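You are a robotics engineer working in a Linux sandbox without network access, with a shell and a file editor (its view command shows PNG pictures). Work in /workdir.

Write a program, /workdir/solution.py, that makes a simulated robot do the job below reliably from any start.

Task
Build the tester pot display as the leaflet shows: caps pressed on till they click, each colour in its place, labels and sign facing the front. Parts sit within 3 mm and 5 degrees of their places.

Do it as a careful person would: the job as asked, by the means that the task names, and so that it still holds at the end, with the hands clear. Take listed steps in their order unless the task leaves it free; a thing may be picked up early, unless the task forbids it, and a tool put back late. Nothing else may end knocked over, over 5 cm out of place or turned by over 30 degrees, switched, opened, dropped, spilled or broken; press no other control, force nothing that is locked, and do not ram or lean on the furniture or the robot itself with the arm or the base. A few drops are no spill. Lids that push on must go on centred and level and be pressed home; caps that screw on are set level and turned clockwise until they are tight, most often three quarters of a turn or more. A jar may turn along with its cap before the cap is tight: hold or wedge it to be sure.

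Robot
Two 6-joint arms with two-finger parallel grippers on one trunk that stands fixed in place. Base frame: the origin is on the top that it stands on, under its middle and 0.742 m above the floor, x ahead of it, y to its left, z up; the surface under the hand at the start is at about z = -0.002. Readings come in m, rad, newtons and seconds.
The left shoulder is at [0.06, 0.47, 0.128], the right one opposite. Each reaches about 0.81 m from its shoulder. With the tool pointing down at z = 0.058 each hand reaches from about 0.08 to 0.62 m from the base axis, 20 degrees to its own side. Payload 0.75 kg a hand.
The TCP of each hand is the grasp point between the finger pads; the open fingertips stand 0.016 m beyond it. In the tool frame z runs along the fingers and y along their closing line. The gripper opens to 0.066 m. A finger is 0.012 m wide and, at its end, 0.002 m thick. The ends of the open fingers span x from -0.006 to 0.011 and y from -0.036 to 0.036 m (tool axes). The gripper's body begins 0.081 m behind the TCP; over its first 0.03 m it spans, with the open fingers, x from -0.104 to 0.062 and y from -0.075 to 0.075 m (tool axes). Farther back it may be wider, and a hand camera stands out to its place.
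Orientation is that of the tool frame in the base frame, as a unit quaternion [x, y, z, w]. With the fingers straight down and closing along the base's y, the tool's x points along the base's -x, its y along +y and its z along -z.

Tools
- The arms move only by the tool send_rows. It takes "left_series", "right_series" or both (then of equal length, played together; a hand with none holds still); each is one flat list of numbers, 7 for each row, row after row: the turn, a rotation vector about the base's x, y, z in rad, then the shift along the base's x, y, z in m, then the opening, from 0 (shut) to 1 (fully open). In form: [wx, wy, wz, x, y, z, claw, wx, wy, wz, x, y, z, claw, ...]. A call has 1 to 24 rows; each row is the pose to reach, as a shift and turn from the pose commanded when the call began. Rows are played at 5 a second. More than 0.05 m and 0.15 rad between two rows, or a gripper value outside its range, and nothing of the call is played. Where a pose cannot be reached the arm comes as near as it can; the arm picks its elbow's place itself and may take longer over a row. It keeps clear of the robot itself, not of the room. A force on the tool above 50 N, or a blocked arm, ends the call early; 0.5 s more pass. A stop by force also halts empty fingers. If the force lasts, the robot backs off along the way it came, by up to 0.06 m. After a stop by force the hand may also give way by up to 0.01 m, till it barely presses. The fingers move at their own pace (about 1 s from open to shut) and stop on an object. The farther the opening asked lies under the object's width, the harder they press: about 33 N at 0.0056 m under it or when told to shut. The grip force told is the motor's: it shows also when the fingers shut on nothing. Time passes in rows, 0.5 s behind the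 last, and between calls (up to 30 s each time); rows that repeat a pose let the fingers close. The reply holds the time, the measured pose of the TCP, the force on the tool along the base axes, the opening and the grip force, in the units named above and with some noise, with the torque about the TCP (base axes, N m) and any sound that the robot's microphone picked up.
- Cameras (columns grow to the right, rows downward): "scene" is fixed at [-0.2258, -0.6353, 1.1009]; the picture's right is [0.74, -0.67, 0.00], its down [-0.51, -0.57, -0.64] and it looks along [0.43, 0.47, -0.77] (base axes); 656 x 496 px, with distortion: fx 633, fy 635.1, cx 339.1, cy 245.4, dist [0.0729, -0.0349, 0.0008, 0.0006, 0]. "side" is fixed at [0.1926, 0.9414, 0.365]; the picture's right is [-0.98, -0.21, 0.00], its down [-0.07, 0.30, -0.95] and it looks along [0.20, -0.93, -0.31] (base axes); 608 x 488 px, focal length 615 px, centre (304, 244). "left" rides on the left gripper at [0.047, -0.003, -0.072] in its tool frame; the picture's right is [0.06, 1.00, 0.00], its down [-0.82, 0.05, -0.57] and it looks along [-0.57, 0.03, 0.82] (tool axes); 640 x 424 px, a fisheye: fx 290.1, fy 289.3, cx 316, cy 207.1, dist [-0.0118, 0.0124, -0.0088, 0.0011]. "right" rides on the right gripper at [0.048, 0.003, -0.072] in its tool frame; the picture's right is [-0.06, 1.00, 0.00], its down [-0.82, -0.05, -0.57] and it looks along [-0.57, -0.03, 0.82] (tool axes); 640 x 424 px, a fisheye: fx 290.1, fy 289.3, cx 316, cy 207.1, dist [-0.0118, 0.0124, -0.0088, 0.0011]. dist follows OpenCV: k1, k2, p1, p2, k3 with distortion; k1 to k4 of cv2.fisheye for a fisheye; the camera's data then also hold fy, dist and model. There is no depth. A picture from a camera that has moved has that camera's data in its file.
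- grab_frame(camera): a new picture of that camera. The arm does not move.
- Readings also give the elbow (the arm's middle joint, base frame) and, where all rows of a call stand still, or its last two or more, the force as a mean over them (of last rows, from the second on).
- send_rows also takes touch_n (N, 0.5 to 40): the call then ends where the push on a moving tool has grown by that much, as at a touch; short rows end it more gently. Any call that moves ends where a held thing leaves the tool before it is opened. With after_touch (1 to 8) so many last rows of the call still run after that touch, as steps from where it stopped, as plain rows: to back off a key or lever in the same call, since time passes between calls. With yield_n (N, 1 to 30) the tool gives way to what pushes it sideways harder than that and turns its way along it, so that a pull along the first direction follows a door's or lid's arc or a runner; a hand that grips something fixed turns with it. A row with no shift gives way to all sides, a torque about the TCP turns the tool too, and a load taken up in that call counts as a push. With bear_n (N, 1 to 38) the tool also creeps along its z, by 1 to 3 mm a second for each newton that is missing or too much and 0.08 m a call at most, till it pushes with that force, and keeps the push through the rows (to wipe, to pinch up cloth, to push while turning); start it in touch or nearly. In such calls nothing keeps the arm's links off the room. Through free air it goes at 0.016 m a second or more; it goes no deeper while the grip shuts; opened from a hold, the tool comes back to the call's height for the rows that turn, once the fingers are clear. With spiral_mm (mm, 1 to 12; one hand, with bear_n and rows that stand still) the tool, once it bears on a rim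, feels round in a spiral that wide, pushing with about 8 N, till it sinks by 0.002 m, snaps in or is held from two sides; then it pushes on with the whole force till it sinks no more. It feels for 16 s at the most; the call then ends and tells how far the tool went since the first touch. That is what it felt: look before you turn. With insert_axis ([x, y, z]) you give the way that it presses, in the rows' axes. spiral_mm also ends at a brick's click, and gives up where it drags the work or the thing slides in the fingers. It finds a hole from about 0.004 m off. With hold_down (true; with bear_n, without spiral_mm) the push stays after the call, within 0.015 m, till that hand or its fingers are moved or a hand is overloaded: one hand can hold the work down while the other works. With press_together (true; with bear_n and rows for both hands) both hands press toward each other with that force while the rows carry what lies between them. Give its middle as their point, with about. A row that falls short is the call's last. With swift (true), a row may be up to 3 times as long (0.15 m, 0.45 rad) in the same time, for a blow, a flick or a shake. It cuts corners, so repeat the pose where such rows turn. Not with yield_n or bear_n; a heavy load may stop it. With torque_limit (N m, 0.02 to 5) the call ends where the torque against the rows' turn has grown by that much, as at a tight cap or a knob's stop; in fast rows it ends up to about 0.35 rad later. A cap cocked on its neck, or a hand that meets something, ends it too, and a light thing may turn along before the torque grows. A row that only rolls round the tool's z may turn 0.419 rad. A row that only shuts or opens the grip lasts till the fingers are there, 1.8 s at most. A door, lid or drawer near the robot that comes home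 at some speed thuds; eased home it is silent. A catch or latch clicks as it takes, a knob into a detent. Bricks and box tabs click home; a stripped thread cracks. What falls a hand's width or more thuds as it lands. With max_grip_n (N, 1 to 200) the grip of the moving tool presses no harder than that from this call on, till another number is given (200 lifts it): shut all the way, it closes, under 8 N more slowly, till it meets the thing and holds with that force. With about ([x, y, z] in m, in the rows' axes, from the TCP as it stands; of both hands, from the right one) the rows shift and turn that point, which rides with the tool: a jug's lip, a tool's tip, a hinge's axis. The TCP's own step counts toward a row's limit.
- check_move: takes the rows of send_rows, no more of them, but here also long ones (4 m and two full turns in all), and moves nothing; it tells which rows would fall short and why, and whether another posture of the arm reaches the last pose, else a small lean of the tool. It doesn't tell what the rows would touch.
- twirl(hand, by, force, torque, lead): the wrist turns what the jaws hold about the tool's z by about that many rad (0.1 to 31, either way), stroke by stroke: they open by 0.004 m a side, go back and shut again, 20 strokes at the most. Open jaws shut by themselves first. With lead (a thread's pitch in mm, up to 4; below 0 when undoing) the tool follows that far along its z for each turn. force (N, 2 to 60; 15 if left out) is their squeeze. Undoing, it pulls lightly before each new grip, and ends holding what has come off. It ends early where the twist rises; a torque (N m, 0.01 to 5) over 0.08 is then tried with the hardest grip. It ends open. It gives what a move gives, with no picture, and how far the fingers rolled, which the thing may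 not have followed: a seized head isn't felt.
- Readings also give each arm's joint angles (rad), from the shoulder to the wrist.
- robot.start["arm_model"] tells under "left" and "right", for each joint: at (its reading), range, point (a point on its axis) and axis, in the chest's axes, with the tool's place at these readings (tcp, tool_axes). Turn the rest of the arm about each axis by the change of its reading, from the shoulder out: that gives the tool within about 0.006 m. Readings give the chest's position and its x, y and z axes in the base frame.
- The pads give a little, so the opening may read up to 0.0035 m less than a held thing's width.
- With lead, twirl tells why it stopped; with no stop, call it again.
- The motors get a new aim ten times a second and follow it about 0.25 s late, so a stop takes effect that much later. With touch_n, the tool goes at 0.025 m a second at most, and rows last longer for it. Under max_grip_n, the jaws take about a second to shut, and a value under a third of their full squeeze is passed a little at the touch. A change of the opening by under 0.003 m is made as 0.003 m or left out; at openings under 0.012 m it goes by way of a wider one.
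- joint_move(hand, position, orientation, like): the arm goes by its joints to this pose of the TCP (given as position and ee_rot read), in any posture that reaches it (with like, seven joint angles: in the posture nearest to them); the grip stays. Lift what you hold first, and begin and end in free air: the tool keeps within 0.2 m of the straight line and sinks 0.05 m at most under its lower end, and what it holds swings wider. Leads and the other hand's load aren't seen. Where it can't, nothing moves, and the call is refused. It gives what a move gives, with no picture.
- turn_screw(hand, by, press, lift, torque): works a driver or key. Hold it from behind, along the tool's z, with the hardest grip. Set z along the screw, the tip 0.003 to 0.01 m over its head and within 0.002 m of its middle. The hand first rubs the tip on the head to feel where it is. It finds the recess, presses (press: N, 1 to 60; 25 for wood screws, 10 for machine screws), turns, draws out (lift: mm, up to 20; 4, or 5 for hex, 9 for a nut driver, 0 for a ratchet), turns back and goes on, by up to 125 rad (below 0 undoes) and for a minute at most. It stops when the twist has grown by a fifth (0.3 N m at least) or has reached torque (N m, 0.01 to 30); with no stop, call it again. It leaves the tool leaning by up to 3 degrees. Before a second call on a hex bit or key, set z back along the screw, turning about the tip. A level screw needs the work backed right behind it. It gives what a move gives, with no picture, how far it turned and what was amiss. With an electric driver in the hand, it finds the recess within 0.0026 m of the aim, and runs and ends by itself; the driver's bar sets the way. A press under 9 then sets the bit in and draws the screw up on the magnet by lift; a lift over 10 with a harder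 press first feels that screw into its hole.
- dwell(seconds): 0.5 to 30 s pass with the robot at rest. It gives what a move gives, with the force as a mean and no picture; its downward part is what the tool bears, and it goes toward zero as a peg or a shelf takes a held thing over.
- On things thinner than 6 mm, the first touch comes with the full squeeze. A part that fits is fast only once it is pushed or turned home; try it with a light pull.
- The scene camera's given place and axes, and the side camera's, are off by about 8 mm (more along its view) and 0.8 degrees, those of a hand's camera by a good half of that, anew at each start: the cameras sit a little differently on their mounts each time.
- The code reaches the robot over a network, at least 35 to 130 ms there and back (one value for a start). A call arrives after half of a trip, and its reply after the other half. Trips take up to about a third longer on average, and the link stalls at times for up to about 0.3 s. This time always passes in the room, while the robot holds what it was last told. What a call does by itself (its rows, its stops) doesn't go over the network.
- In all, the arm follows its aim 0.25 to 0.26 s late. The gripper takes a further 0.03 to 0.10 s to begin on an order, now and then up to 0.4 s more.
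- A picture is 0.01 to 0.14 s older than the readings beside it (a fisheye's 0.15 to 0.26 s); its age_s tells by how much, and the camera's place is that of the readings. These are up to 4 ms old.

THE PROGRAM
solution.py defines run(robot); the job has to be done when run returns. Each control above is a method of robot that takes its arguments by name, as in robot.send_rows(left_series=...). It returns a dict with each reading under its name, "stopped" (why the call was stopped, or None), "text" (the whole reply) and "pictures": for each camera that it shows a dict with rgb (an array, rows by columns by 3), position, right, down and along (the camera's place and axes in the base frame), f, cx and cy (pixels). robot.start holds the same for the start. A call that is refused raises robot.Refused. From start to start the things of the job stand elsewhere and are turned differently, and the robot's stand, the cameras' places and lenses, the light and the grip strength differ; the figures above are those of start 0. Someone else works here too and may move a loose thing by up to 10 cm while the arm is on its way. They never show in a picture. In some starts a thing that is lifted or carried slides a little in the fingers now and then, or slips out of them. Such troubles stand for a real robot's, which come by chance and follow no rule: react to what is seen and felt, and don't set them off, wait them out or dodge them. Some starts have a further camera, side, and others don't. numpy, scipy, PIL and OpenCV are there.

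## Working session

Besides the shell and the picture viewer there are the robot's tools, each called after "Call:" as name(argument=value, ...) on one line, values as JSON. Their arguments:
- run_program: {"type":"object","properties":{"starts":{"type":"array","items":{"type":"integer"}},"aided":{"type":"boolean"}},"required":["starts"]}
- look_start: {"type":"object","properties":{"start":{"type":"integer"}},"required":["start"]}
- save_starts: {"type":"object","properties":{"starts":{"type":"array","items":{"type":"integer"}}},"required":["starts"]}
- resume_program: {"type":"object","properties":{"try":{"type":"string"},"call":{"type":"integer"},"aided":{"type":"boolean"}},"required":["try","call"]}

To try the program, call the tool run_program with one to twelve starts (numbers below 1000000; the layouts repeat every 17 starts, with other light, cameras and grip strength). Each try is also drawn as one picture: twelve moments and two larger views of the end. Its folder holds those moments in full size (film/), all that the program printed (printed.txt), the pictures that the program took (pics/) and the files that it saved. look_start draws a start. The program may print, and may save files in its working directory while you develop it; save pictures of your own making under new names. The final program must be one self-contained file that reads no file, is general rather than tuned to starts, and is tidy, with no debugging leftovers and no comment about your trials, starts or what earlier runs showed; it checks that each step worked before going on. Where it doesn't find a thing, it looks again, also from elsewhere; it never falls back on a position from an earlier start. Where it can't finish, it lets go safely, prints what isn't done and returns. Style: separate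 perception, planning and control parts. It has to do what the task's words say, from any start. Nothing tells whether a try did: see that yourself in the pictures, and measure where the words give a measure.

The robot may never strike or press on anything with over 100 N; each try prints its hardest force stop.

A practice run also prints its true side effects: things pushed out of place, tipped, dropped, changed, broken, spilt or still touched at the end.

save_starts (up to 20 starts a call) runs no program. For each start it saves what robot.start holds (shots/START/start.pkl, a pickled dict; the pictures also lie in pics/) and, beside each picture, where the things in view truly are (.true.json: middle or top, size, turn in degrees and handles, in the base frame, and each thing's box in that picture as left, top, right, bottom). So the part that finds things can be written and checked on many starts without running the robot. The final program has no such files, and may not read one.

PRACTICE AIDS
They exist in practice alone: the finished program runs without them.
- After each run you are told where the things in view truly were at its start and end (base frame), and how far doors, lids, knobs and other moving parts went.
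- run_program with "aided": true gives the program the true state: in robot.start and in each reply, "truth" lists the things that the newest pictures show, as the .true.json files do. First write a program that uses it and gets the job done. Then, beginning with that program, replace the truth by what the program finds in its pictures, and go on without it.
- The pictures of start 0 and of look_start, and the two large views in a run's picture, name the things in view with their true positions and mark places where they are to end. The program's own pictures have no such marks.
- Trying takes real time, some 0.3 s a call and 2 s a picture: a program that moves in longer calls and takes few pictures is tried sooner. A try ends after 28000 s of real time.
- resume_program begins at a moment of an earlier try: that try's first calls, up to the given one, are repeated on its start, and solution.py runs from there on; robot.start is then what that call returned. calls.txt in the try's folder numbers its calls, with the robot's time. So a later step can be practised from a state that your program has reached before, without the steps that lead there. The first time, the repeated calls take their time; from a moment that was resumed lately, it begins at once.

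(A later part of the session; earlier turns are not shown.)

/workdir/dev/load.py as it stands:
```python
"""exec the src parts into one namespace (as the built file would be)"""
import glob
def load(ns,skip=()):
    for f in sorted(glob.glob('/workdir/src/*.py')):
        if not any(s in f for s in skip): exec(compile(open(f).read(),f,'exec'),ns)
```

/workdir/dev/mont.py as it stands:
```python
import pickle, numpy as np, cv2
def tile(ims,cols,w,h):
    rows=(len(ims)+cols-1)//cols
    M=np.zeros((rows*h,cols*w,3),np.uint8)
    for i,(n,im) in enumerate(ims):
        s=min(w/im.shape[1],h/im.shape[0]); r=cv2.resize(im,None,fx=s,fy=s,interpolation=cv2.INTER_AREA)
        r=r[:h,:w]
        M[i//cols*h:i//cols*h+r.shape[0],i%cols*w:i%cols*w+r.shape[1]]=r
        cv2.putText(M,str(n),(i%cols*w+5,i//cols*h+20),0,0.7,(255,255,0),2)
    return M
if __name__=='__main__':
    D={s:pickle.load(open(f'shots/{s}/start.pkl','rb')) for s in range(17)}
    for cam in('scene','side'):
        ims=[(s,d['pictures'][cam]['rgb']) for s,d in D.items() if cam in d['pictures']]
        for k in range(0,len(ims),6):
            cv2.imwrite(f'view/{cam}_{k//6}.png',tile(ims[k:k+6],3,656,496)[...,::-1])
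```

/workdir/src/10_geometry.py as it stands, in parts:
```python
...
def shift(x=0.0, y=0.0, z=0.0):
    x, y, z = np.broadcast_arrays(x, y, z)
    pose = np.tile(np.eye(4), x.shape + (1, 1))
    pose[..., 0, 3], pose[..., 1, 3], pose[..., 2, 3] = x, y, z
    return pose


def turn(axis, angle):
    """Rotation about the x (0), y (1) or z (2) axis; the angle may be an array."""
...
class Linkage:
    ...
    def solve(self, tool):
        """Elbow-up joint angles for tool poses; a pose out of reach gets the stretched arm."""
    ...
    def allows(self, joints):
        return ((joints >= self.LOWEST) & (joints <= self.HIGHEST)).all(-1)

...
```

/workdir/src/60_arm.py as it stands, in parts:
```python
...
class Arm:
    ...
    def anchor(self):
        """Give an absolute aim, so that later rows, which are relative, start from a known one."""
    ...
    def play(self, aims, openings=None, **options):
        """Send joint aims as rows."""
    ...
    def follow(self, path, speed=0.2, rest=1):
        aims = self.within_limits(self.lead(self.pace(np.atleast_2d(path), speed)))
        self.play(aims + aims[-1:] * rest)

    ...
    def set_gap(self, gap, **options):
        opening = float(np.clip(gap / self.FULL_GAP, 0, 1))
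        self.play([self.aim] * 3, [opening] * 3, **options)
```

```bash
cd /workdir && cat > dev/lab2.py <<'EOF'
import sys,pickle,time; sys.path.insert(0,'/workdir/dev')
from load import load; load(globals())
DOWNWARD=np.diag([-1.,1,-1,1])
def tp(x,y,z,yaw,tilt=0,roll=0): return shift(x,y,z)@turn(2,yaw)@turn(1,-tilt)@turn(2,roll)@DOWNWARD
class Lab:
    def __init__(s,robot):
        s.robot=robot; s.A={h:Arm(robot,h) for h in('left','right')}; s.shots=[]
        for a in s.A.values(): a.anchor()
    def go(s,h,T,**k):
        a=s.A[h]; q=a.linkage.solve(T)
        if not a.linkage.allows(q): print('no',h,np.round(q,2)); return False
        a.follow(q,**k); return True
    def shot(s,h,tag=''):
        r=s.robot.grab_frame(camera=h); P=dict(r['pictures'][h])
        P.update(h=h,tag=tag,truth=r.get('truth'),r={g:{k:v for k,v in a.reading.items() if k not in('pictures','arm_model','truth','text')} for g,a in s.A.items()},aim=s.A[h].aim)
        s.shots.append(P); return P
    def save(s): pickle.dump(dict(shots=s.shots,start=s.robot.start),open('data.pkl','wb'))
EOF
cat > solution.py <<'EOF'
import sys; sys.path.insert(0,'/workdir/dev')
from lab2 import *
def run(robot):
    L=Lab(robot); t0=time.time()
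    B=[t for t in robot.start['truth'] if t['name']=='display base'][0]['centre']
    park=lambda s:tp(.24,.5*s,.25,.15*s)
    L.go('right',park(-1)); L.go('left',park(1))
    for h,s in(('left',1),('right',-1)):
        a=L.A[h]
        for (x,y),yaws in(((.25,.36),(1.2,-.2,-1.6,-2.8)),((.42,.30),(-2.8,-1.5,0,1.5)),((.30,.08),(1.3,0,-1.4,-2.8))):
            for yaw in yaws:
                if L.go(h,tp(x,y*s,.22,yaw*s,.25),rest=2): L.shot(h,'survey')
        rad=np.arctan2(B[1]-.47*s,B[0]-.06)
        for dy,tilt,d,z in((0,0,.0,.13),(1.3,.3,.07,.14),(-1.3,.3,.07,.14),(0,.6,.16,.15),(2.5,0,.03,.17),(-2.5,0,.03,.17)):
            yaw=rad+dy; c=np.array(B[:2])-.05*np.array([np.cos(rad),np.sin(rad)])-(d-.04)*np.array([np.cos(yaw),np.sin(yaw)])
            for back in(0,.03,.06,.09):
                T=tp(*(c-back*np.array([np.cos(rad),np.sin(rad)])),z,yaw,tilt)
                if a.linkage.allows(a.linkage.solve(T)):
                    L.go(h,T,rest=2); L.shot(h,'base'); break
        L.go(h,tp(.36,.2*s,.22,-.3*s,.45),rest=2); L.shot(h,'finger')
        a.set_gap(.02); a.play([a.aim]*2); L.shot(h,'finger'); a.set_gap(.066)
        L.go(h,park(s))
    L.save(); print(len(L.shots),time.time()-t0)
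EOF
```

```text
(no output)
```

Call:
run_program(starts=[0], aided=true)

```text
start 0: the program ran to its end; ended at 190 s after 97 calls; force stops 0; side effects: none; picture: runs/010_start0/film.png
truly, at the start (base frame, m): display base middle [0.322, 0.086, 0.011], turned -98.0 degrees; short post middle [0.143, -0.366, 0.036], turned 31.0 degrees; short post middle [0.473, -0.057, 0.036], turned 98.0 degrees; long post middle [0.355, -0.324, 0.069], turned -112.0 degrees; long post middle [0.411, -0.346, 0.069], turned -112.0 degrees; long shelf middle [0.324, -0.128, 0.003], turned 170.0 degrees; short shelf middle [0.303, -0.21, 0.003], turned -8.0 degrees; sign arch middle [0.545, 0.35, 0.046], turned -100.0 degrees; header sign middle [0.621, -0.274, 0.038], turned -107.0 degrees; red tester pot middle [0.41, 0.379, 0.024], turned 64.0 degrees; orange tester pot middle [0.49, 0.446, 0.024], turned -126.0 degrees; yellow tester pot middle [0.177, 0.186, 0.024], turned -88.0 degrees; green tester pot middle [0.407, 0.455, 0.024], turned -134.0 degrees; teal tester pot middle [0.293, 0.471, 0.024], turned -67.0 degrees; blue tester pot middle [0.518, 0.142, 0.024], turned -165.0 degrees; purple tester pot middle [0.226, 0.288, 0.024], turned -66.0 degrees
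truly, at the end (base frame, m): display base middle [0.322, 0.086, 0.011], turned -98.0 degrees; short post middle [0.143, -0.366, 0.036], turned 31.0 degrees; short post middle [0.473, -0.057, 0.036], turned 98.0 degrees; long post middle [0.355, -0.324, 0.069], turned -112.0 degrees; long post middle [0.411, -0.346, 0.069], turned -112.0 degrees; long shelf middle [0.324, -0.128, 0.003], turned 170.0 degrees; short shelf middle [0.303, -0.21, 0.003], turned -8.0 degrees; sign arch middle [0.545, 0.35, 0.046], turned -100.0 degrees; header sign middle [0.621, -0.274, 0.038], turned -107.0 degrees; red tester pot middle [0.41, 0.379, 0.024], turned 64.0 degrees; orange tester pot middle [0.49, 0.446, 0.024], turned -126.0 degrees; yellow tester pot middle [0.177, 0.186, 0.024], turned -88.0 degrees; green tester pot middle [0.407, 0.455, 0.024], turned -134.0 degrees; teal tester pot middle [0.293, 0.471, 0.024], turned -67.0 degrees; blue tester pot middle [0.518, 0.142, 0.024], turned -165.0 degrees; purple tester pot middle [0.226, 0.288, 0.024], turned -66.0 degrees
40 115.41861748695374
```

Call:
run_program(starts=[1,2,3,4,5,6,7,8,9,10,11,12], aided=true)

```text
start 1: the program ran to its end; ended at 191 s after 97 calls; force stops 0; side effects: none; picture: runs/011_start1/film.png
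truly, at the start (base frame, m): display base middle [0.247, 0.014, 0.011], turned 95.0 degrees; short post middle [0.34, -0.421, 0.036], turned -58.0 degrees; short post middle [0.486, -0.404, 0.036], turned -17.0 degrees; long post middle [0.364, -0.358, 0.069], turned -89.0 degrees; long post middle [0.424, -0.357, 0.069], turned -89.0 degrees; long shelf middle [0.381, -0.195, 0.003], turned 0.0 degrees; short shelf middle [0.114, -0.248, 0.003], turned 171.0 degrees; sign arch middle [0.471, 0.319, 0.046], turned -89.0 degrees; header sign middle [0.556, -0.291, 0.038], turned -93.0 degrees; red tester pot middle [0.303, 0.326, 0.024], turned -68.0 degrees; orange tester pot middle [0.379, 0.399, 0.024], turned -114.0 degrees; yellow tester pot middle [0.102, 0.173, 0.024], turned 3.0 degrees; green tester pot middle [0.304, 0.392, 0.024], turned -86.0 degrees; teal tester pot middle [0.166, 0.33, 0.024], turned -81.0 degrees; blue tester pot middle [0.39, 0.178, 0.024], turned -162.0 degrees; purple tester pot middle [0.237, 0.246, 0.024], turned -111.0 degrees
truly, at the end (base frame, m): display base middle [0.247, 0.014, 0.011], turned 95.0 degrees; short post middle [0.34, -0.421, 0.036], turned -58.0 degrees; short post middle [0.486, -0.404, 0.036], turned -17.0 degrees; long post middle [0.364, -0.358, 0.069], turned -89.0 degrees; long post middle [0.424, -0.357, 0.069], turned -89.0 degrees; long shelf middle [0.381, -0.195, 0.003], turned 0.0 degrees; short shelf middle [0.114, -0.248, 0.003], turned 171.0 degrees; sign arch middle [0.471, 0.319, 0.046], turned -89.0 degrees; header sign middle [0.556, -0.291, 0.038], turned -93.0 degrees; red tester pot middle [0.303, 0.326, 0.024], turned -68.0 degrees; orange tester pot middle [0.379, 0.399,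 0.024], turned -114.0 degrees; yellow tester pot middle [0.102, 0.173, 0.024], turned 3.0 degrees; green tester pot middle [0.304, 0.392, 0.024], turned -86.0 degrees; teal tester pot middle [0.166, 0.33, 0.024], turned -81.0 degrees; blue tester pot middle [0.39, 0.178, 0.024], turned -162.0 degrees; purple tester pot middle [0.237, 0.246, 0.024], turned -111.0 degrees
40 135.7940456867218

start 2: the program ran to its end; ended at 190 s after 97 calls; force stops 0; side effects: none; picture: runs/011_start2/film.png
truly, at the start (base frame, m): display base middle [0.372, -0.075, 0.009], turned -12.0 degrees; short post middle [0.185, -0.197, 0.035], turned -171.0 degrees; short post middle [0.494, -0.577, 0.035], turned 160.0 degrees; long post middle [0.326, -0.478, 0.067], turned -89.0 degrees; long post middle [0.386, -0.478, 0.067], turned -89.0 degrees; long shelf middle [0.376, -0.238, 0.001], turned 171.0 degrees; short shelf middle [0.272, -0.378, 0.001], turned -7.0 degrees; sign arch middle [0.5, 0.155, 0.044], turned -97.0 degrees; header sign middle [0.536, -0.446, 0.036], turned -63.0 degrees; red tester pot middle [0.351, 0.178, 0.022], turned -94.0 degrees; orange tester pot middle [0.446, 0.269, 0.022], turned -121.0 degrees; yellow tester pot middle [0.174, 0.02, 0.022], turned -85.0 degrees; green tester pot middle [0.362, 0.277, 0.022], turned -93.0 degrees; teal tester pot middle [0.192, 0.321, 0.022], turned 143.0 degrees; blue tester pot middle [0.422, 0.12, 0.022], turned -104.0 degrees; purple tester pot middle [0.267, 0.205, 0.022], turned 47.0 degrees
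truly, at the end (base frame, m): display base middle [0.372, -0.075, 0.009], turned -12.0 degrees; short post middle [0.185, -0.197, 0.035], turned -171.0 degrees; short post middle [0.494, -0.577, 0.035], turned 160.0 degrees; long post middle [0.326, -0.478, 0.067], turned -89.0 degrees; long post middle [0.386, -0.478, 0.067], turned -89.0 degrees; long shelf middle [0.376, -0.238, 0.001], turned 171.0 degrees; short shelf middle [0.272, -0.378, 0.001], turned -7.0 degrees; sign arch middle [0.5, 0.155, 0.044], turned -97.0 degrees; header sign middle [0.536, -0.446, 0.036], turned -63.0 degrees; red tester pot middle [0.351, 0.178, 0.022], turned -94.0 degrees; orange tester pot middle [0.446, 0.269, 0.022], turned -121.0 degrees; yellow tester pot middle [0.174, 0.02, 0.022], turned -85.0 degrees; green tester pot middle [0.362, 0.277, 0.022], turned -93.0 degrees; teal tester pot middle [0.192, 0.321, 0.022], turned 143.0 degrees; blue tester pot middle [0.422, 0.12, 0.022], turned -104.0 degrees; purple tester pot middle [0.267, 0.205, 0.022], turned 47.0 degrees
40 133.17824149131775

start 3: the program ran to its end; ended at 200 s after 97 calls; force stops 0; side effects: none; picture: runs/011_start3/film.png
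truly, at the start (base frame, m): display base middle [0.314, -0.048, 0.004], turned -177.0 degrees; short post middle [0.346, -0.474, 0.03], turned 70.0 degrees; short post middle [0.498, -0.223, 0.03], turned 19.0 degrees; long post middle [0.402, -0.4, 0.062], turned -91.0 degrees; long post middle [0.462, -0.402, 0.062], turned -91.0 degrees; long shelf middle [0.335, -0.23, -0.004], turned 11.0 degrees; short shelf middle [0.334, -0.318, -0.004], turned 5.0 degrees; sign arch middle [0.478, 0.279, 0.039], turned -86.0 degrees; header sign middle [0.589, -0.336, 0.031], turned -99.0 degrees; red tester pot middle [0.321, 0.255, 0.017], turned -41.0 degrees; orange tester pot middle [0.396, 0.366, 0.017], turned -113.0 degrees; yellow tester pot middle [0.153, 0.096, 0.017], turned 119.0 degrees; green tester pot middle [0.304, 0.358, 0.017], turned -15.0 degrees; teal tester pot middle [0.175, 0.347, 0.017], turned -77.0 degrees; blue tester pot middle [0.464, 0.126, 0.017], turned 49.0 degrees; purple tester pot middle [0.189, 0.269, 0.017], turned -67.0 degrees
truly, at the end (base frame, m): display base middle [0.314, -0.048, 0.004], turned -177.0 degrees; short post middle [0.346, -0.474, 0.03], turned 70.0 degrees; short post middle [0.498, -0.223, 0.03], turned 19.0 degrees; long post middle [0.402, -0.4, 0.062], turned -91.0 degrees; long post middle [0.462, -0.402, 0.062], turned -91.0 degrees; long shelf middle [0.335, -0.23, -0.004], turned 11.0 degrees; short shelf middle [0.334, -0.318, -0.004], turned 5.0 degrees; sign arch middle [0.478, 0.279, 0.039], turned -86.0 degrees; header sign middle [0.589, -0.336, 0.031], turned -99.0 degrees; red tester pot middle [0.321, 0.255, 0.017], turned -41.0 degrees; orange tester pot middle [0.396, 0.366, 0.017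], turned -113.0 degrees; yellow tester pot middle [0.153, 0.096, 0.017], turned 119.0 degrees; green tester pot middle [0.304, 0.358, 0.017], turned -15.0 degrees; teal tester pot middle [0.175, 0.347, 0.017], turned -77.0 degrees; blue tester pot middle [0.464, 0.126, 0.017], turned 49.0 degrees; purple tester pot middle [0.189, 0.269, 0.017], turned -67.0 degrees
40 137.00005888938904

start 4: the program ran to its end; ended at 197 s after 96 calls; force stops 0; side effects: none; picture: runs/011_start4/film.png
truly, at the start (base frame, m): display base middle [0.391, -0.112, 0.009], turned -75.0 degrees; short post middle [0.568, -0.555, 0.035], turned 172.0 degrees; short post middle [0.119, -0.307, 0.035], turned 75.0 degrees; long post middle [0.507, -0.522, 0.067], turned -86.0 degrees; long post middle [0.566, -0.518, 0.067], turned -86.0 degrees; long shelf middle [0.147, -0.157, 0.001], turned -120.0 degrees; short shelf middle [0.403, -0.35, 0.001], turned 5.0 degrees; sign arch middle [0.471, 0.179, 0.044], turned -84.0 degrees; header sign middle [0.674, -0.42, 0.036], turned -101.0 degrees; red tester pot middle [0.325, 0.167, 0.022], turned -75.0 degrees; orange tester pot middle [0.391, 0.245, 0.022], turned -127.0 degrees; yellow tester pot middle [0.251, 0.076, 0.022], turned -15.0 degrees; green tester pot middle [0.316, 0.243, 0.022], turned -110.0 degrees; teal tester pot middle [0.236, 0.226, 0.022], turned -47.0 degrees; blue tester pot middle [0.409, 0.085, 0.022], turned -117.0 degrees; purple tester pot middle [0.167, 0.097, 0.022], turned -38.0 degrees
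truly, at the end (base frame, m): display base middle [0.391, -0.112, 0.009], turned -75.0 degrees; short post middle [0.568, -0.555, 0.035], turned 172.0 degrees; short post middle [0.119, -0.307, 0.035], turned 75.0 degrees; long post middle [0.507, -0.522, 0.067], turned -86.0 degrees; long post middle [0.566, -0.518, 0.067], turned -86.0 degrees; long shelf middle [0.147, -0.157, 0.001], turned -120.0 degrees; short shelf middle [0.403, -0.35, 0.001], turned 5.0 degrees; sign arch middle [0.471, 0.179, 0.044], turned -84.0 degrees; header sign middle [0.674, -0.42, 0.036], turned -101.0 degrees; red tester pot middle [0.325, 0.167, 0.022], turned -75.0 degrees; orange tester pot middle [0.391, 0.245, 0.022], turned -127.0 degrees; yellow tester pot middle [0.251, 0.076, 0.022], turned -15.0 degrees; green tester pot middle [0.316, 0.243, 0.022], turned -110.0 degrees; teal tester pot middle [0.236, 0.226, 0.022], turned -47.0 degrees; blue tester pot middle [0.409, 0.085, 0.022], turned -117.0 degrees; purple tester pot middle [0.167, 0.097, 0.022], turned -38.0 degrees
39 143.01952409744263

start 5: the program ran to its end; ended at 190 s after 97 calls; force stops 0; side effects: none; picture: runs/011_start5/film.png
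truly, at the start (base frame, m): display base middle [0.331, -0.003, 0.004], turned 3.0 degrees; short post middle [0.2, -0.255, 0.029], turned 80.0 degrees; short post middle [0.356, -0.144, 0.029], turned 47.0 degrees; long post middle [0.338, -0.432, 0.062], turned -94.0 degrees; long post middle [0.397, -0.436, 0.062], turned -94.0 degrees; long shelf middle [0.386, -0.222, -0.004], turned -2.0 degrees; short shelf middle [0.284, -0.342, -0.004], turned 4.0 degrees; sign arch middle [0.456, 0.285, 0.039], turned -86.0 degrees; header sign middle [0.602, -0.353, 0.031], turned -59.0 degrees; red tester pot middle [0.295, 0.279, 0.017], turned -60.0 degrees; orange tester pot middle [0.371, 0.371, 0.017], turned -112.0 degrees; yellow tester pot middle [0.133, 0.081, 0.017], turned 131.0 degrees; green tester pot middle [0.305, 0.359, 0.017], turned -83.0 degrees; teal tester pot middle [0.147, 0.321, 0.017], turned -21.0 degrees; blue tester pot middle [0.381, 0.184, 0.017], turned -120.0 degrees; purple tester pot middle [0.233, 0.222, 0.017], turned -78.0 degrees
truly, at the end (base frame, m): display base middle [0.331, -0.003, 0.004], turned 3.0 degrees; short post middle [0.2, -0.255, 0.029], turned 80.0 degrees; short post middle [0.356, -0.144, 0.029], turned 47.0 degrees; long post middle [0.338, -0.432, 0.062], turned -94.0 degrees; long post middle [0.397, -0.436, 0.062], turned -94.0 degrees; long shelf middle [0.386, -0.222, -0.004], turned -2.0 degrees; short shelf middle [0.284, -0.342, -0.004], turned 4.0 degrees; sign arch middle [0.456, 0.285, 0.039], turned -86.0 degrees; header sign middle [0.602, -0.353, 0.031], turned -59.0 degrees; red tester pot middle [0.295, 0.279, 0.017], turned -60.0 degrees; orange tester pot middle [0.371, 0.371, 0.017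], turned -112.0 degrees; yellow tester pot middle [0.133, 0.081, 0.017], turned 131.0 degrees; green tester pot middle [0.305, 0.359, 0.017], turned -83.0 degrees; teal tester pot middle [0.147, 0.321, 0.017], turned -21.0 degrees; blue tester pot middle [0.381, 0.184, 0.017], turned -120.0 degrees; purple tester pot middle [0.233, 0.222, 0.017], turned -78.0 degrees
40 137.61011004447937

start 6: the program ran to its end; ended at 190 s after 97 calls; force stops 0; side effects: none; picture: runs/011_start6/film.png
truly, at the start (base frame, m): display base middle [0.382, 0.033, 0.008], turned -99.0 degrees; short post middle [0.431, -0.269, 0.034], turned 87.0 degrees; short post middle [0.183, -0.196, 0.034], turned 30.0 degrees; long post middle [0.408, -0.346, 0.066], turned -84.0 degrees; long post middle [0.468, -0.341, 0.066], turned -84.0 degrees; long shelf middle [0.203, 0.046, 0.0], turned -99.0 degrees; short shelf middle [0.315, -0.22, 0.0], turned -24.0 degrees; sign arch middle [0.505, 0.361, 0.043], turned -92.0 degrees; header sign middle [0.576, -0.292, 0.035], turned -78.0 degrees; red tester pot middle [0.354, 0.356, 0.021], turned -73.0 degrees; orange tester pot middle [0.43, 0.455, 0.021], turned -123.0 degrees; yellow tester pot middle [0.265, 0.237, 0.021], turned -119.0 degrees; green tester pot middle [0.356, 0.451, 0.021], turned -116.0 degrees; teal tester pot middle [0.193, 0.361, 0.021], turned 157.0 degrees; blue tester pot middle [0.428, 0.265, 0.021], turned -15.0 degrees; purple tester pot middle [0.18, 0.269, 0.021], turned -86.0 degrees
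truly, at the end (base frame, m): display base middle [0.382, 0.033, 0.008], turned -99.0 degrees; short post middle [0.431, -0.269, 0.034], turned 87.0 degrees; short post middle [0.183, -0.196, 0.034], turned 30.0 degrees; long post middle [0.408, -0.346, 0.066], turned -84.0 degrees; long post middle [0.468, -0.341, 0.066], turned -84.0 degrees; long shelf middle [0.203, 0.046, 0.0], turned -99.0 degrees; short shelf middle [0.315, -0.22, 0.0], turned -24.0 degrees; sign arch middle [0.505, 0.361, 0.043], turned -92.0 degrees; header sign middle [0.576, -0.292, 0.035], turned -78.0 degrees; red tester pot middle [0.354, 0.356, 0.021], turned -73.0 degrees; orange tester pot middle [0.43, 0.455, 0.021], turned -123.0 degrees; yellow tester pot middle [0.265, 0.237, 0.021], turned -119.0 degrees; green tester pot middle [0.356, 0.451, 0.021], turned -116.0 degrees; teal tester pot middle [0.193, 0.361, 0.021], turned 157.0 degrees; blue tester pot middle [0.428, 0.265, 0.021], turned -15.0 degrees; purple tester pot middle [0.18, 0.269, 0.021], turned -86.0 degrees
40 134.43436074256897

start 7: the program ran to its end; ended at 189 s after 97 calls; force stops 0; side effects: none; picture: runs/011_start7/film.png
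truly, at the start (base frame, m): display base middle [0.22, 0.061, 0.003], turned -158.0 degrees; short post middle [0.091, -0.157, 0.029], turned 21.0 degrees; short post middle [0.087, -0.277, 0.029], turned 142.0 degrees; long post middle [0.371, -0.325, 0.061], turned -80.0 degrees; long post middle [0.43, -0.315, 0.061], turned -80.0 degrees; long shelf middle [0.344, -0.13, -0.005], turned 6.0 degrees; short shelf middle [0.285, -0.232, -0.005], turned 5.0 degrees; sign arch middle [0.445, 0.364, 0.038], turned -87.0 degrees; header sign middle [0.611, -0.252, 0.03], turned -107.0 degrees; red tester pot middle [0.302, 0.352, 0.016], turned -46.0 degrees; orange tester pot middle [0.375, 0.456, 0.016], turned -109.0 degrees; yellow tester pot middle [0.231, 0.271, 0.016], turned -71.0 degrees; green tester pot middle [0.307, 0.431, 0.016], turned -103.0 degrees; teal tester pot middle [0.207, 0.425, 0.016], turned 32.0 degrees; blue tester pot middle [0.375, 0.282, 0.016], turned 45.0 degrees; purple tester pot middle [0.172, 0.339, 0.016], turned -61.0 degrees
truly, at the end (base frame, m): display base middle [0.22, 0.061, 0.003], turned -158.0 degrees; short post middle [0.091, -0.157, 0.029], turned 21.0 degrees; short post middle [0.087, -0.277, 0.029], turned 142.0 degrees; long post middle [0.371, -0.325, 0.061], turned -80.0 degrees; long post middle [0.43, -0.315, 0.061], turned -80.0 degrees; long shelf middle [0.344, -0.13, -0.005], turned 6.0 degrees; short shelf middle [0.285, -0.232, -0.005], turned 5.0 degrees; sign arch middle [0.445, 0.364, 0.038], turned -87.0 degrees; header sign middle [0.611, -0.252, 0.03], turned -107.0 degrees; red tester pot middle [0.302, 0.352, 0.016], turned -46.0 degrees; orange tester pot middle [0.375, 0.456, 0.016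], turned -109.0 degrees; yellow tester pot middle [0.231, 0.271, 0.016], turned -71.0 degrees; green tester pot middle [0.307, 0.431, 0.016], turned -103.0 degrees; teal tester pot middle [0.207, 0.425, 0.016], turned 32.0 degrees; blue tester pot middle [0.375, 0.282, 0.016], turned 45.0 degrees; purple tester pot middle [0.172, 0.339, 0.016], turned -61.0 degrees
40 140.45253610610962

start 8: the program ran to its end; ended at 198 s after 97 calls; force stops 0; side effects: none; picture: runs/011_start8/film.png
truly, at the start (base frame, m): display base middle [0.327, 0.04, 0.013], turned 3.0 degrees; short post middle [0.149, -0.264, 0.039], turned -29.0 degrees; short post middle [0.466, -0.501, 0.039], turned -89.0 degrees; long post middle [0.359, -0.38, 0.071], turned -91.0 degrees; long post middle [0.419, -0.381, 0.071], turned -91.0 degrees; long shelf middle [0.278, -0.153, 0.005], turned 6.0 degrees; short shelf middle [0.273, -0.27, 0.005], turned -14.0 degrees; sign arch middle [0.524, 0.285, 0.048], turned -96.0 degrees; header sign middle [0.523, -0.388, 0.04], turned -96.0 degrees; red tester pot middle [0.349, 0.309, 0.026], turned 92.0 degrees; orange tester pot middle [0.463, 0.37, 0.026], turned -22.0 degrees; yellow tester pot middle [0.14, 0.172, 0.026], turned -58.0 degrees; green tester pot middle [0.381, 0.396, 0.026], turned -100.0 degrees; teal tester pot middle [0.196, 0.293, 0.026], turned -62.0 degrees; blue tester pot middle [0.454, 0.184, 0.026], turned -123.0 degrees; purple tester pot middle [0.278, 0.293, 0.026], turned -97.0 degrees
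truly, at the end (base frame, m): display base middle [0.327, 0.04, 0.013], turned 3.0 degrees; short post middle [0.149, -0.264, 0.039], turned -29.0 degrees; short post middle [0.466, -0.501, 0.039], turned -89.0 degrees; long post middle [0.359, -0.38, 0.071], turned -91.0 degrees; long post middle [0.419, -0.381, 0.071], turned -91.0 degrees; long shelf middle [0.278, -0.153, 0.005], turned 6.0 degrees; short shelf middle [0.273, -0.27, 0.005], turned -14.0 degrees; sign arch middle [0.524, 0.285, 0.048], turned -96.0 degrees; header sign middle [0.523, -0.388, 0.04], turned -96.0 degrees; red tester pot middle [0.349, 0.309, 0.026], turned 92.0 degrees; orange tester pot middle [0.463, 0.37, 0.026], turned -22.0 degrees; yellow tester pot middle [0.14, 0.172, 0.026], turned -58.0 degrees; green tester pot middle [0.381, 0.396, 0.026], turned -100.0 degrees; teal tester pot middle [0.196, 0.293, 0.026], turned -62.0 degrees; blue tester pot middle [0.454, 0.184, 0.026], turned -123.0 degrees; purple tester pot middle [0.278, 0.293, 0.026], turned -97.0 degrees
40 140.95366835594177

start 9: the program ran to its end; ended at 195 s after 97 calls; force stops 0; side effects: none; picture: runs/011_start9/film.png
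truly, at the start (base frame, m): display base middle [0.251, 0.027, 0.009], turned 170.0 degrees; short post middle [0.443, -0.484, 0.034], turned 93.0 degrees; short post middle [0.634, -0.348, 0.034], turned 5.0 degrees; long post middle [0.361, -0.41, 0.067], turned -93.0 degrees; long post middle [0.421, -0.414, 0.067], turned -93.0 degrees; long shelf middle [0.315, -0.189, 0.001], turned -28.0 degrees; short shelf middle [0.222, -0.307, 0.001], turned 173.0 degrees; sign arch middle [0.527, 0.246, 0.044], turned -94.0 degrees; header sign middle [0.548, -0.372, 0.036], turned -94.0 degrees; red tester pot middle [0.346, 0.254, 0.022], turned -81.0 degrees; orange tester pot middle [0.453, 0.339, 0.022], turned -148.0 degrees; yellow tester pot middle [0.25, 0.183, 0.022], turned -103.0 degrees; green tester pot middle [0.372, 0.356, 0.022], turned -85.0 degrees; teal tester pot middle [0.213, 0.352, 0.022], turned -80.0 degrees; blue tester pot middle [0.47, 0.079, 0.022], turned -134.0 degrees; purple tester pot middle [0.172, 0.25, 0.022], turned 113.0 degrees
truly, at the end (base frame, m): display base middle [0.251, 0.027, 0.009], turned 170.0 degrees; short post middle [0.443, -0.484, 0.034], turned 93.0 degrees; short post middle [0.634, -0.348, 0.034], turned 5.0 degrees; long post middle [0.361, -0.41, 0.067], turned -93.0 degrees; long post middle [0.421, -0.414, 0.067], turned -93.0 degrees; long shelf middle [0.315, -0.189, 0.001], turned -28.0 degrees; short shelf middle [0.222, -0.307, 0.001], turned 173.0 degrees; sign arch middle [0.527, 0.246, 0.044], turned -94.0 degrees; header sign middle [0.548, -0.372, 0.036], turned -94.0 degrees; red tester pot middle [0.346, 0.254, 0.022], turned -81.0 degrees; orange tester pot middle [0.453, 0.339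, 0.022], turned -148.0 degrees; yellow tester pot middle [0.25, 0.183, 0.022], turned -103.0 degrees; green tester pot middle [0.372, 0.356, 0.022], turned -85.0 degrees; teal tester pot middle [0.213, 0.352, 0.022], turned -80.0 degrees; blue tester pot middle [0.47, 0.079, 0.022], turned -134.0 degrees; purple tester pot middle [0.172, 0.25, 0.022], turned 113.0 degrees
40 135.6339602470398

start 10: the program ran to its end; ended at 190 s after 97 calls; force stops 0; side effects: none; picture: runs/011_start10/film.png
truly, at the start (base frame, m): display base middle [0.299, 0.073, 0.004], turned 172.0 degrees; short post middle [0.382, -0.268, 0.029], turned -161.0 degrees; short post middle [0.2, -0.374, 0.029], turned -16.0 degrees; long post middle [0.412, -0.351, 0.062], turned -95.0 degrees; long post middle [0.472, -0.356, 0.062], turned -95.0 degrees; long shelf middle [0.306, -0.128, -0.004], turned 1.0 degrees; short shelf middle [0.253, -0.216, -0.004], turned -4.0 degrees; sign arch middle [0.536, 0.33, 0.039], turned -92.0 degrees; header sign middle [0.559, -0.3, 0.031], turned -95.0 degrees; red tester pot middle [0.394, 0.332, 0.017], turned -85.0 degrees; orange tester pot middle [0.467, 0.424, 0.017], turned -114.0 degrees; yellow tester pot middle [0.282, 0.232, 0.017], turned -69.0 degrees; green tester pot middle [0.388, 0.397, 0.017], turned -111.0 degrees; teal tester pot middle [0.274, 0.416, 0.017], turned -79.0 degrees; blue tester pot middle [0.492, 0.174, 0.017], turned -115.0 degrees; purple tester pot middle [0.179, 0.271, 0.017], turned -84.0 degrees
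truly, at the end (base frame, m): display base middle [0.299, 0.073, 0.004], turned 172.0 degrees; short post middle [0.382, -0.268, 0.029], turned -161.0 degrees; short post middle [0.2, -0.374, 0.029], turned -16.0 degrees; long post middle [0.412, -0.351, 0.062], turned -95.0 degrees; long post middle [0.472, -0.356, 0.062], turned -95.0 degrees; long shelf middle [0.306, -0.128, -0.004], turned 1.0 degrees; short shelf middle [0.253, -0.216, -0.004], turned -4.0 degrees; sign arch middle [0.536, 0.33, 0.039], turned -92.0 degrees; header sign middle [0.559, -0.3, 0.031], turned -95.0 degrees; red tester pot middle [0.394, 0.332, 0.017], turned -85.0 degrees; orange tester pot middle [0.467, 0.424, 0.017], turned -114.0 degrees; yellow tester pot middle [0.282, 0.232, 0.017], turned -69.0 degrees; green tester pot middle [0.388, 0.397, 0.017], turned -111.0 degrees; teal tester pot middle [0.274, 0.416, 0.017], turned -79.0 degrees; blue tester pot middle [0.492, 0.174, 0.017], turned -115.0 degrees; purple tester pot middle [0.179, 0.271, 0.017], turned -84.0 degrees
40 136.28302907943726

start 11: the program ran to its end; ended at 192 s after 97 calls; force stops 0; side effects: none; picture: runs/011_start11/film.png
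truly, at the start (base frame, m): display base middle [0.405, -0.1, 0.004], turned -95.0 degrees; short post middle [0.477, -0.468, 0.029], turned 144.0 degrees; short post middle [0.153, -0.056, 0.029], turned 91.0 degrees; long post middle [0.338, -0.471, 0.062], turned -93.0 degrees; long post middle [0.397, -0.474, 0.062], turned -93.0 degrees; long shelf middle [0.229, -0.272, -0.004], turned -6.0 degrees; short shelf middle [0.312, -0.358, -0.004], turned -3.0 degrees; sign arch middle [0.518, 0.181, 0.039], turned -94.0 degrees; header sign middle [0.577, -0.462, 0.031], turned -107.0 degrees; red tester pot middle [0.361, 0.188, 0.017], turned -71.0 degrees; orange tester pot middle [0.45, 0.284, 0.017], turned -101.0 degrees; yellow tester pot middle [0.186, 0.062, 0.017], turned -49.0 degrees; green tester pot middle [0.386, 0.266, 0.017], turned -104.0 degrees; teal tester pot middle [0.18, 0.287, 0.017], turned -63.0 degrees; blue tester pot middle [0.459, 0.115, 0.017], turned -11.0 degrees; purple tester pot middle [0.269, 0.137, 0.017], turned -96.0 degrees
truly, at the end (base frame, m): display base middle [0.405, -0.1, 0.004], turned -95.0 degrees; short post middle [0.477, -0.468, 0.029], turned 144.0 degrees; short post middle [0.153, -0.056, 0.029], turned 91.0 degrees; long post middle [0.338, -0.471, 0.062], turned -93.0 degrees; long post middle [0.397, -0.474, 0.062], turned -93.0 degrees; long shelf middle [0.229, -0.272, -0.004], turned -6.0 degrees; short shelf middle [0.312, -0.358, -0.004], turned -3.0 degrees; sign arch middle [0.518, 0.181, 0.039], turned -94.0 degrees; header sign middle [0.577, -0.462, 0.031], turned -107.0 degrees; red tester pot middle [0.361, 0.188, 0.017], turned -71.0 degrees; orange tester pot middle [0.45, 0.284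, 0.017], turned -101.0 degrees; yellow tester pot middle [0.186, 0.062, 0.017], turned -49.0 degrees; green tester pot middle [0.386, 0.266, 0.017], turned -104.0 degrees; teal tester pot middle [0.18, 0.287, 0.017], turned -63.0 degrees; blue tester pot middle [0.459, 0.115, 0.017], turned -11.0 degrees; purple tester pot middle [0.269, 0.137, 0.017], turned -96.0 degrees
40 132.02284717559814

start 12: the program ran to its end; ended at 197 s after 97 calls; force stops 0; side effects: none; picture: runs/011_start12/film.png
truly, at the start (base frame, m): display base middle [0.337, -0.035, 0.008], turned -12.0 degrees; short post middle [0.229, -0.508, 0.034], turned -146.0 degrees; short post middle [0.254, -0.372, 0.016], turned -116.0 degrees; long post middle [0.374, -0.43, 0.066], turned -87.0 degrees; long post middle [0.434, -0.428, 0.066], turned -87.0 degrees; long shelf middle [0.298, -0.236, 0.0], turned -168.0 degrees; short shelf middle [0.315, -0.345, 0.0], turned 3.0 degrees; sign arch middle [0.463, 0.249, 0.043], turned -87.0 degrees; header sign middle [0.595, -0.362, 0.035], turned -83.0 degrees; red tester pot middle [0.303, 0.253, 0.021], turned -75.0 degrees; orange tester pot middle [0.397, 0.34, 0.021], turned -120.0 degrees; yellow tester pot middle [0.17, 0.134, 0.021], turned -91.0 degrees; green tester pot middle [0.317, 0.329, 0.021], turned -87.0 degrees; teal tester pot middle [0.096, 0.29, 0.021], turned -71.0 degrees; blue tester pot middle [0.395, 0.138, 0.021], turned -132.0 degrees; purple tester pot middle [0.191, 0.214, 0.021], turned 90.0 degrees
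truly, at the end (base frame, m): display base middle [0.337, -0.035, 0.008], turned -12.0 degrees; short post middle [0.229, -0.508, 0.034], turned -146.0 degrees; short post middle [0.254, -0.372, 0.016], turned -116.0 degrees; long post middle [0.374, -0.43, 0.066], turned -87.0 degrees; long post middle [0.434, -0.428, 0.066], turned -87.0 degrees; long shelf middle [0.298, -0.236, 0.0], turned -168.0 degrees; short shelf middle [0.315, -0.345, 0.0], turned 3.0 degrees; sign arch middle [0.463, 0.249, 0.043], turned -87.0 degrees; header sign middle [0.595, -0.362, 0.035], turned -83.0 degrees; red tester pot middle [0.303, 0.253, 0.021], turned -75.0 degrees; orange tester pot middle [0.397, 0.34, 0.021], turned -120.0 degrees; yellow tester pot middle [0.17, 0.134, 0.021], turned -91.0 degrees; green tester pot middle [0.317, 0.329, 0.021], turned -87.0 degrees; teal tester pot middle [0.096, 0.29, 0.021], turned -71.0 degrees; blue tester pot middle [0.395, 0.138, 0.021], turned -132.0 degrees; purple tester pot middle [0.191, 0.214, 0.021], turned 90.0 degrees
40 143.50516176223755
```

```bash
cd /workdir; du -sh runs/010_start0; df -h . | tail -1
```

```text
55M	runs/010_start0
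/dev/vda        252G  2.5G   79G   3% /
```

Call:
run_program(starts=[13,14,15,16], aided=true)

```text
start 13: the program ran to its end; ended at 189 s after 97 calls; force stops 0; side effects: none; picture: runs/012_start13/film.png
truly, at the start (base frame, m): display base middle [0.294, -0.026, 0.005], turned -19.0 degrees; short post middle [0.138, -0.356, 0.03], turned -108.0 degrees; short post middle [0.401, -0.524, 0.03], turned 30.0 degrees; long post middle [0.361, -0.425, 0.063], turned -92.0 degrees; long post middle [0.421, -0.427, 0.063], turned -92.0 degrees; long shelf middle [0.259, -0.23, -0.003], turned -12.0 degrees; short shelf middle [0.287, -0.336, -0.003], turned -4.0 degrees; sign arch middle [0.466, 0.251, 0.04], turned -90.0 degrees; header sign middle [0.57, -0.397, 0.032], turned -91.0 degrees; red tester pot middle [0.318, 0.243, 0.018], turned -68.0 degrees; orange tester pot middle [0.389, 0.331, 0.018], turned -119.0 degrees; yellow tester pot middle [0.203, 0.174, 0.018], turned -54.0 degrees; green tester pot middle [0.322, 0.314, 0.018], turned -101.0 degrees; teal tester pot middle [0.176, 0.325, 0.018], turned -56.0 degrees; blue tester pot middle [0.384, 0.154, 0.018], turned -113.0 degrees; purple tester pot middle [0.112, 0.22, 0.018], turned -115.0 degrees
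truly, at the end (base frame, m): display base middle [0.294, -0.026, 0.005], turned -19.0 degrees; short post middle [0.138, -0.356, 0.03], turned -108.0 degrees; short post middle [0.401, -0.524, 0.03], turned 30.0 degrees; long post middle [0.361, -0.425, 0.063], turned -92.0 degrees; long post middle [0.421, -0.427, 0.063], turned -92.0 degrees; long shelf middle [0.259, -0.23, -0.003], turned -12.0 degrees; short shelf middle [0.287, -0.336, -0.003], turned -4.0 degrees; sign arch middle [0.466, 0.251, 0.04], turned -90.0 degrees; header sign middle [0.57, -0.397, 0.032], turned -91.0 degrees; red tester pot middle [0.318, 0.243, 0.018], turned -68.0 degrees; orange tester pot middle [0.389, 0.331, 0.018], turned -119.0 degrees; yellow tester pot middle [0.203, 0.174, 0.018], turned -54.0 degrees; green tester pot middle [0.322, 0.314, 0.018], turned -101.0 degrees; teal tester pot middle [0.176, 0.325, 0.018], turned -56.0 degrees; blue tester pot middle [0.384, 0.154, 0.018], turned -113.0 degrees; purple tester pot middle [0.112, 0.22, 0.018], turned -115.0 degrees
40 110.91557884216309

start 14: the program ran to its end; ended at 198 s after 96 calls; force stops 0; side effects: none; picture: runs/012_start14/film.png
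truly, at the start (base frame, m): display base middle [0.354, -0.161, 0.007], turned -161.0 degrees; short post middle [0.569, -0.519, 0.032], turned 19.0 degrees; short post middle [0.577, -0.564, 0.032], turned 139.0 degrees; long post middle [0.387, -0.525, 0.065], turned -78.0 degrees; long post middle [0.446, -0.513, 0.065], turned -78.0 degrees; long shelf middle [0.348, -0.334, -0.001], turned -172.0 degrees; short shelf middle [0.307, -0.439, -0.001], turned -6.0 degrees; sign arch middle [0.473, 0.164, 0.042], turned -84.0 degrees; header sign middle [0.648, -0.45, 0.034], turned -94.0 degrees; red tester pot middle [0.319, 0.148, 0.02], turned -55.0 degrees; orange tester pot middle [0.39, 0.231, 0.02], turned -107.0 degrees; yellow tester pot middle [0.239, 0.026, 0.02], turned -86.0 degrees; green tester pot middle [0.302, 0.224, 0.02], turned -101.0 degrees; teal tester pot middle [0.146, 0.12, 0.02], turned -73.0 degrees; blue tester pot middle [0.425, 0.03, 0.02], turned -160.0 degrees; purple tester pot middle [0.24, 0.127, 0.02], turned -39.0 degrees
truly, at the end (base frame, m): display base middle [0.354, -0.161, 0.007], turned -161.0 degrees; short post middle [0.569, -0.519, 0.032], turned 19.0 degrees; short post middle [0.577, -0.564, 0.032], turned 139.0 degrees; long post middle [0.387, -0.525, 0.065], turned -78.0 degrees; long post middle [0.446, -0.513, 0.065], turned -78.0 degrees; long shelf middle [0.348, -0.334, -0.001], turned -172.0 degrees; short shelf middle [0.307, -0.439, -0.001], turned -6.0 degrees; sign arch middle [0.473, 0.164, 0.042], turned -84.0 degrees; header sign middle [0.648, -0.45, 0.034], turned -94.0 degrees; red tester pot middle [0.319, 0.148, 0.02], turned -55.0 degrees; orange tester pot middle [0.39, 0.231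, 0.02], turned -107.0 degrees; yellow tester pot middle [0.239, 0.026, 0.02], turned -86.0 degrees; green tester pot middle [0.302, 0.224, 0.02], turned -101.0 degrees; teal tester pot middle [0.146, 0.12, 0.02], turned -73.0 degrees; blue tester pot middle [0.425, 0.03, 0.02], turned -160.0 degrees; purple tester pot middle [0.24, 0.127, 0.02], turned -39.0 degrees
39 114.66492199897766

start 15: the program ran to its end; ended at 189 s after 97 calls; force stops 0; side effects: none; picture: runs/012_start15/film.png
truly, at the start (base frame, m): display base middle [0.391, 0.046, 0.008], turned 91.0 degrees; short post middle [0.141, -0.285, 0.033], turned -140.0 degrees; short post middle [0.2, -0.234, 0.033], turned -160.0 degrees; long post middle [0.37, -0.335, 0.066], turned -80.0 degrees; long post middle [0.429, -0.324, 0.066], turned -80.0 degrees; long shelf middle [0.356, -0.177, 0.0], turned 6.0 degrees; short shelf middle [0.155, 0.007, 0.0], turned -61.0 degrees; sign arch middle [0.511, 0.336, 0.043], turned -92.0 degrees; header sign middle [0.585, -0.287, 0.035], turned -101.0 degrees; red tester pot middle [0.369, 0.346, 0.021], turned -85.0 degrees; orange tester pot middle [0.44, 0.43, 0.021], turned -111.0 degrees; yellow tester pot middle [0.194, 0.169, 0.021], turned -78.0 degrees; green tester pot middle [0.352, 0.434, 0.021], turned -9.0 degrees; teal tester pot middle [0.136, 0.33, 0.021], turned -53.0 degrees; blue tester pot middle [0.425, 0.244, 0.021], turned -121.0 degrees; purple tester pot middle [0.268, 0.262, 0.021], turned -98.0 degrees
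truly, at the end (base frame, m): display base middle [0.391, 0.046, 0.008], turned 91.0 degrees; short post middle [0.141, -0.285, 0.033], turned -140.0 degrees; short post middle [0.2, -0.234, 0.033], turned -160.0 degrees; long post middle [0.37, -0.335, 0.066], turned -80.0 degrees; long post middle [0.429, -0.324, 0.066], turned -80.0 degrees; long shelf middle [0.356, -0.177, 0.0], turned 6.0 degrees; short shelf middle [0.155, 0.007, 0.0], turned -61.0 degrees; sign arch middle [0.511, 0.336, 0.043], turned -92.0 degrees; header sign middle [0.585, -0.287, 0.035], turned -101.0 degrees; red tester pot middle [0.369, 0.346, 0.021], turned -85.0 degrees; orange tester pot middle [0.44, 0.43, 0.021], turned -111.0 degrees; yellow tester pot middle [0.194, 0.169, 0.021], turned -78.0 degrees; green tester pot middle [0.352, 0.434, 0.021], turned -9.0 degrees; teal tester pot middle [0.136, 0.33, 0.021], turned -53.0 degrees; blue tester pot middle [0.425, 0.244, 0.021], turned -121.0 degrees; purple tester pot middle [0.268, 0.262, 0.021], turned -98.0 degrees
40 109.0077211856842

start 16: the program ran to its end; ended at 188 s after 97 calls; force stops 0; side effects: none; picture: runs/012_start16/film.png
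truly, at the start (base frame, m): display base middle [0.364, 0.039, 0.012], turned -174.0 degrees; short post middle [0.401, -0.419, 0.037], turned 166.0 degrees; short post middle [0.611, -0.248, 0.037], turned -21.0 degrees; long post middle [0.368, -0.34, 0.07], turned -89.0 degrees; long post middle [0.428, -0.339, 0.07], turned -89.0 degrees; long shelf middle [0.176, -0.143, 0.004], turned 167.0 degrees; short shelf middle [0.092, -0.263, 0.004], turned -164.0 degrees; sign arch middle [0.482, 0.338, 0.047], turned -89.0 degrees; header sign middle [0.543, -0.331, 0.039], turned -93.0 degrees; red tester pot middle [0.322, 0.329, 0.025], turned -56.0 degrees; orange tester pot middle [0.419, 0.42, 0.025], turned -131.0 degrees; yellow tester pot middle [0.316, 0.192, 0.025], turned -96.0 degrees; green tester pot middle [0.306, 0.406, 0.025], turned -104.0 degrees; teal tester pot middle [0.143, 0.334, 0.025], turned -172.0 degrees; blue tester pot middle [0.406, 0.2, 0.025], turned -115.0 degrees; purple tester pot middle [0.16, 0.259, 0.025], turned -61.0 degrees
truly, at the end (base frame, m): display base middle [0.364, 0.039, 0.012], turned -174.0 degrees; short post middle [0.401, -0.419, 0.037], turned 166.0 degrees; short post middle [0.611, -0.248, 0.037], turned -21.0 degrees; long post middle [0.368, -0.34, 0.07], turned -89.0 degrees; long post middle [0.428, -0.339, 0.07], turned -89.0 degrees; long shelf middle [0.176, -0.143, 0.004], turned 167.0 degrees; short shelf middle [0.092, -0.263, 0.004], turned -164.0 degrees; sign arch middle [0.482, 0.338, 0.047], turned -89.0 degrees; header sign middle [0.543, -0.331, 0.039], turned -93.0 degrees; red tester pot middle [0.322, 0.329, 0.025], turned -56.0 degrees; orange tester pot middle [0.419,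 0.42, 0.025], turned -131.0 degrees; yellow tester pot middle [0.316, 0.192, 0.025], turned -96.0 degrees; green tester pot middle [0.306, 0.406, 0.025], turned -104.0 degrees; teal tester pot middle [0.143, 0.334, 0.025], turned -172.0 degrees; blue tester pot middle [0.406, 0.2, 0.025], turned -115.0 degrees; purple tester pot middle [0.16, 0.259, 0.025], turned -61.0 degrees
40 108.20035195350647
```

```bash
cd /workdir && mkdir -p data && for d in runs/010_start0 runs/011_start* runs/012_start*; do s=${d##*start}; mv $d/data.pkl data/survey$s.pkl; done; ls data
python - <<'EOF'
import pickle,numpy as np,cv2,sys
sys.path.insert(0,'/workdir/dev')
from mont import tile
ims=[]
for s in range(17):
    S=pickle.load(open(f'/workdir/data/survey{s}.pkl','rb'))['shots']
    P=[p for p in S if p['h']=='right' and p['tag']=='survey'][1]
    ims.append((s,P['rgb'][::-1,::-1].copy()))
cv2.imwrite('/workdir/view/a.png',tile(ims[:16],4,500,331)[...,::-1])
EOF
```

```text
survey0.pkl
survey1.pkl
survey10.pkl
survey11.pkl
survey12.pkl
survey13.pkl
survey14.pkl
survey15.pkl
survey16.pkl
survey2.pkl
survey3.pkl
survey4.pkl
survey5.pkl
survey6.pkl
survey7.pkl
survey8.pkl
survey9.pkl
```

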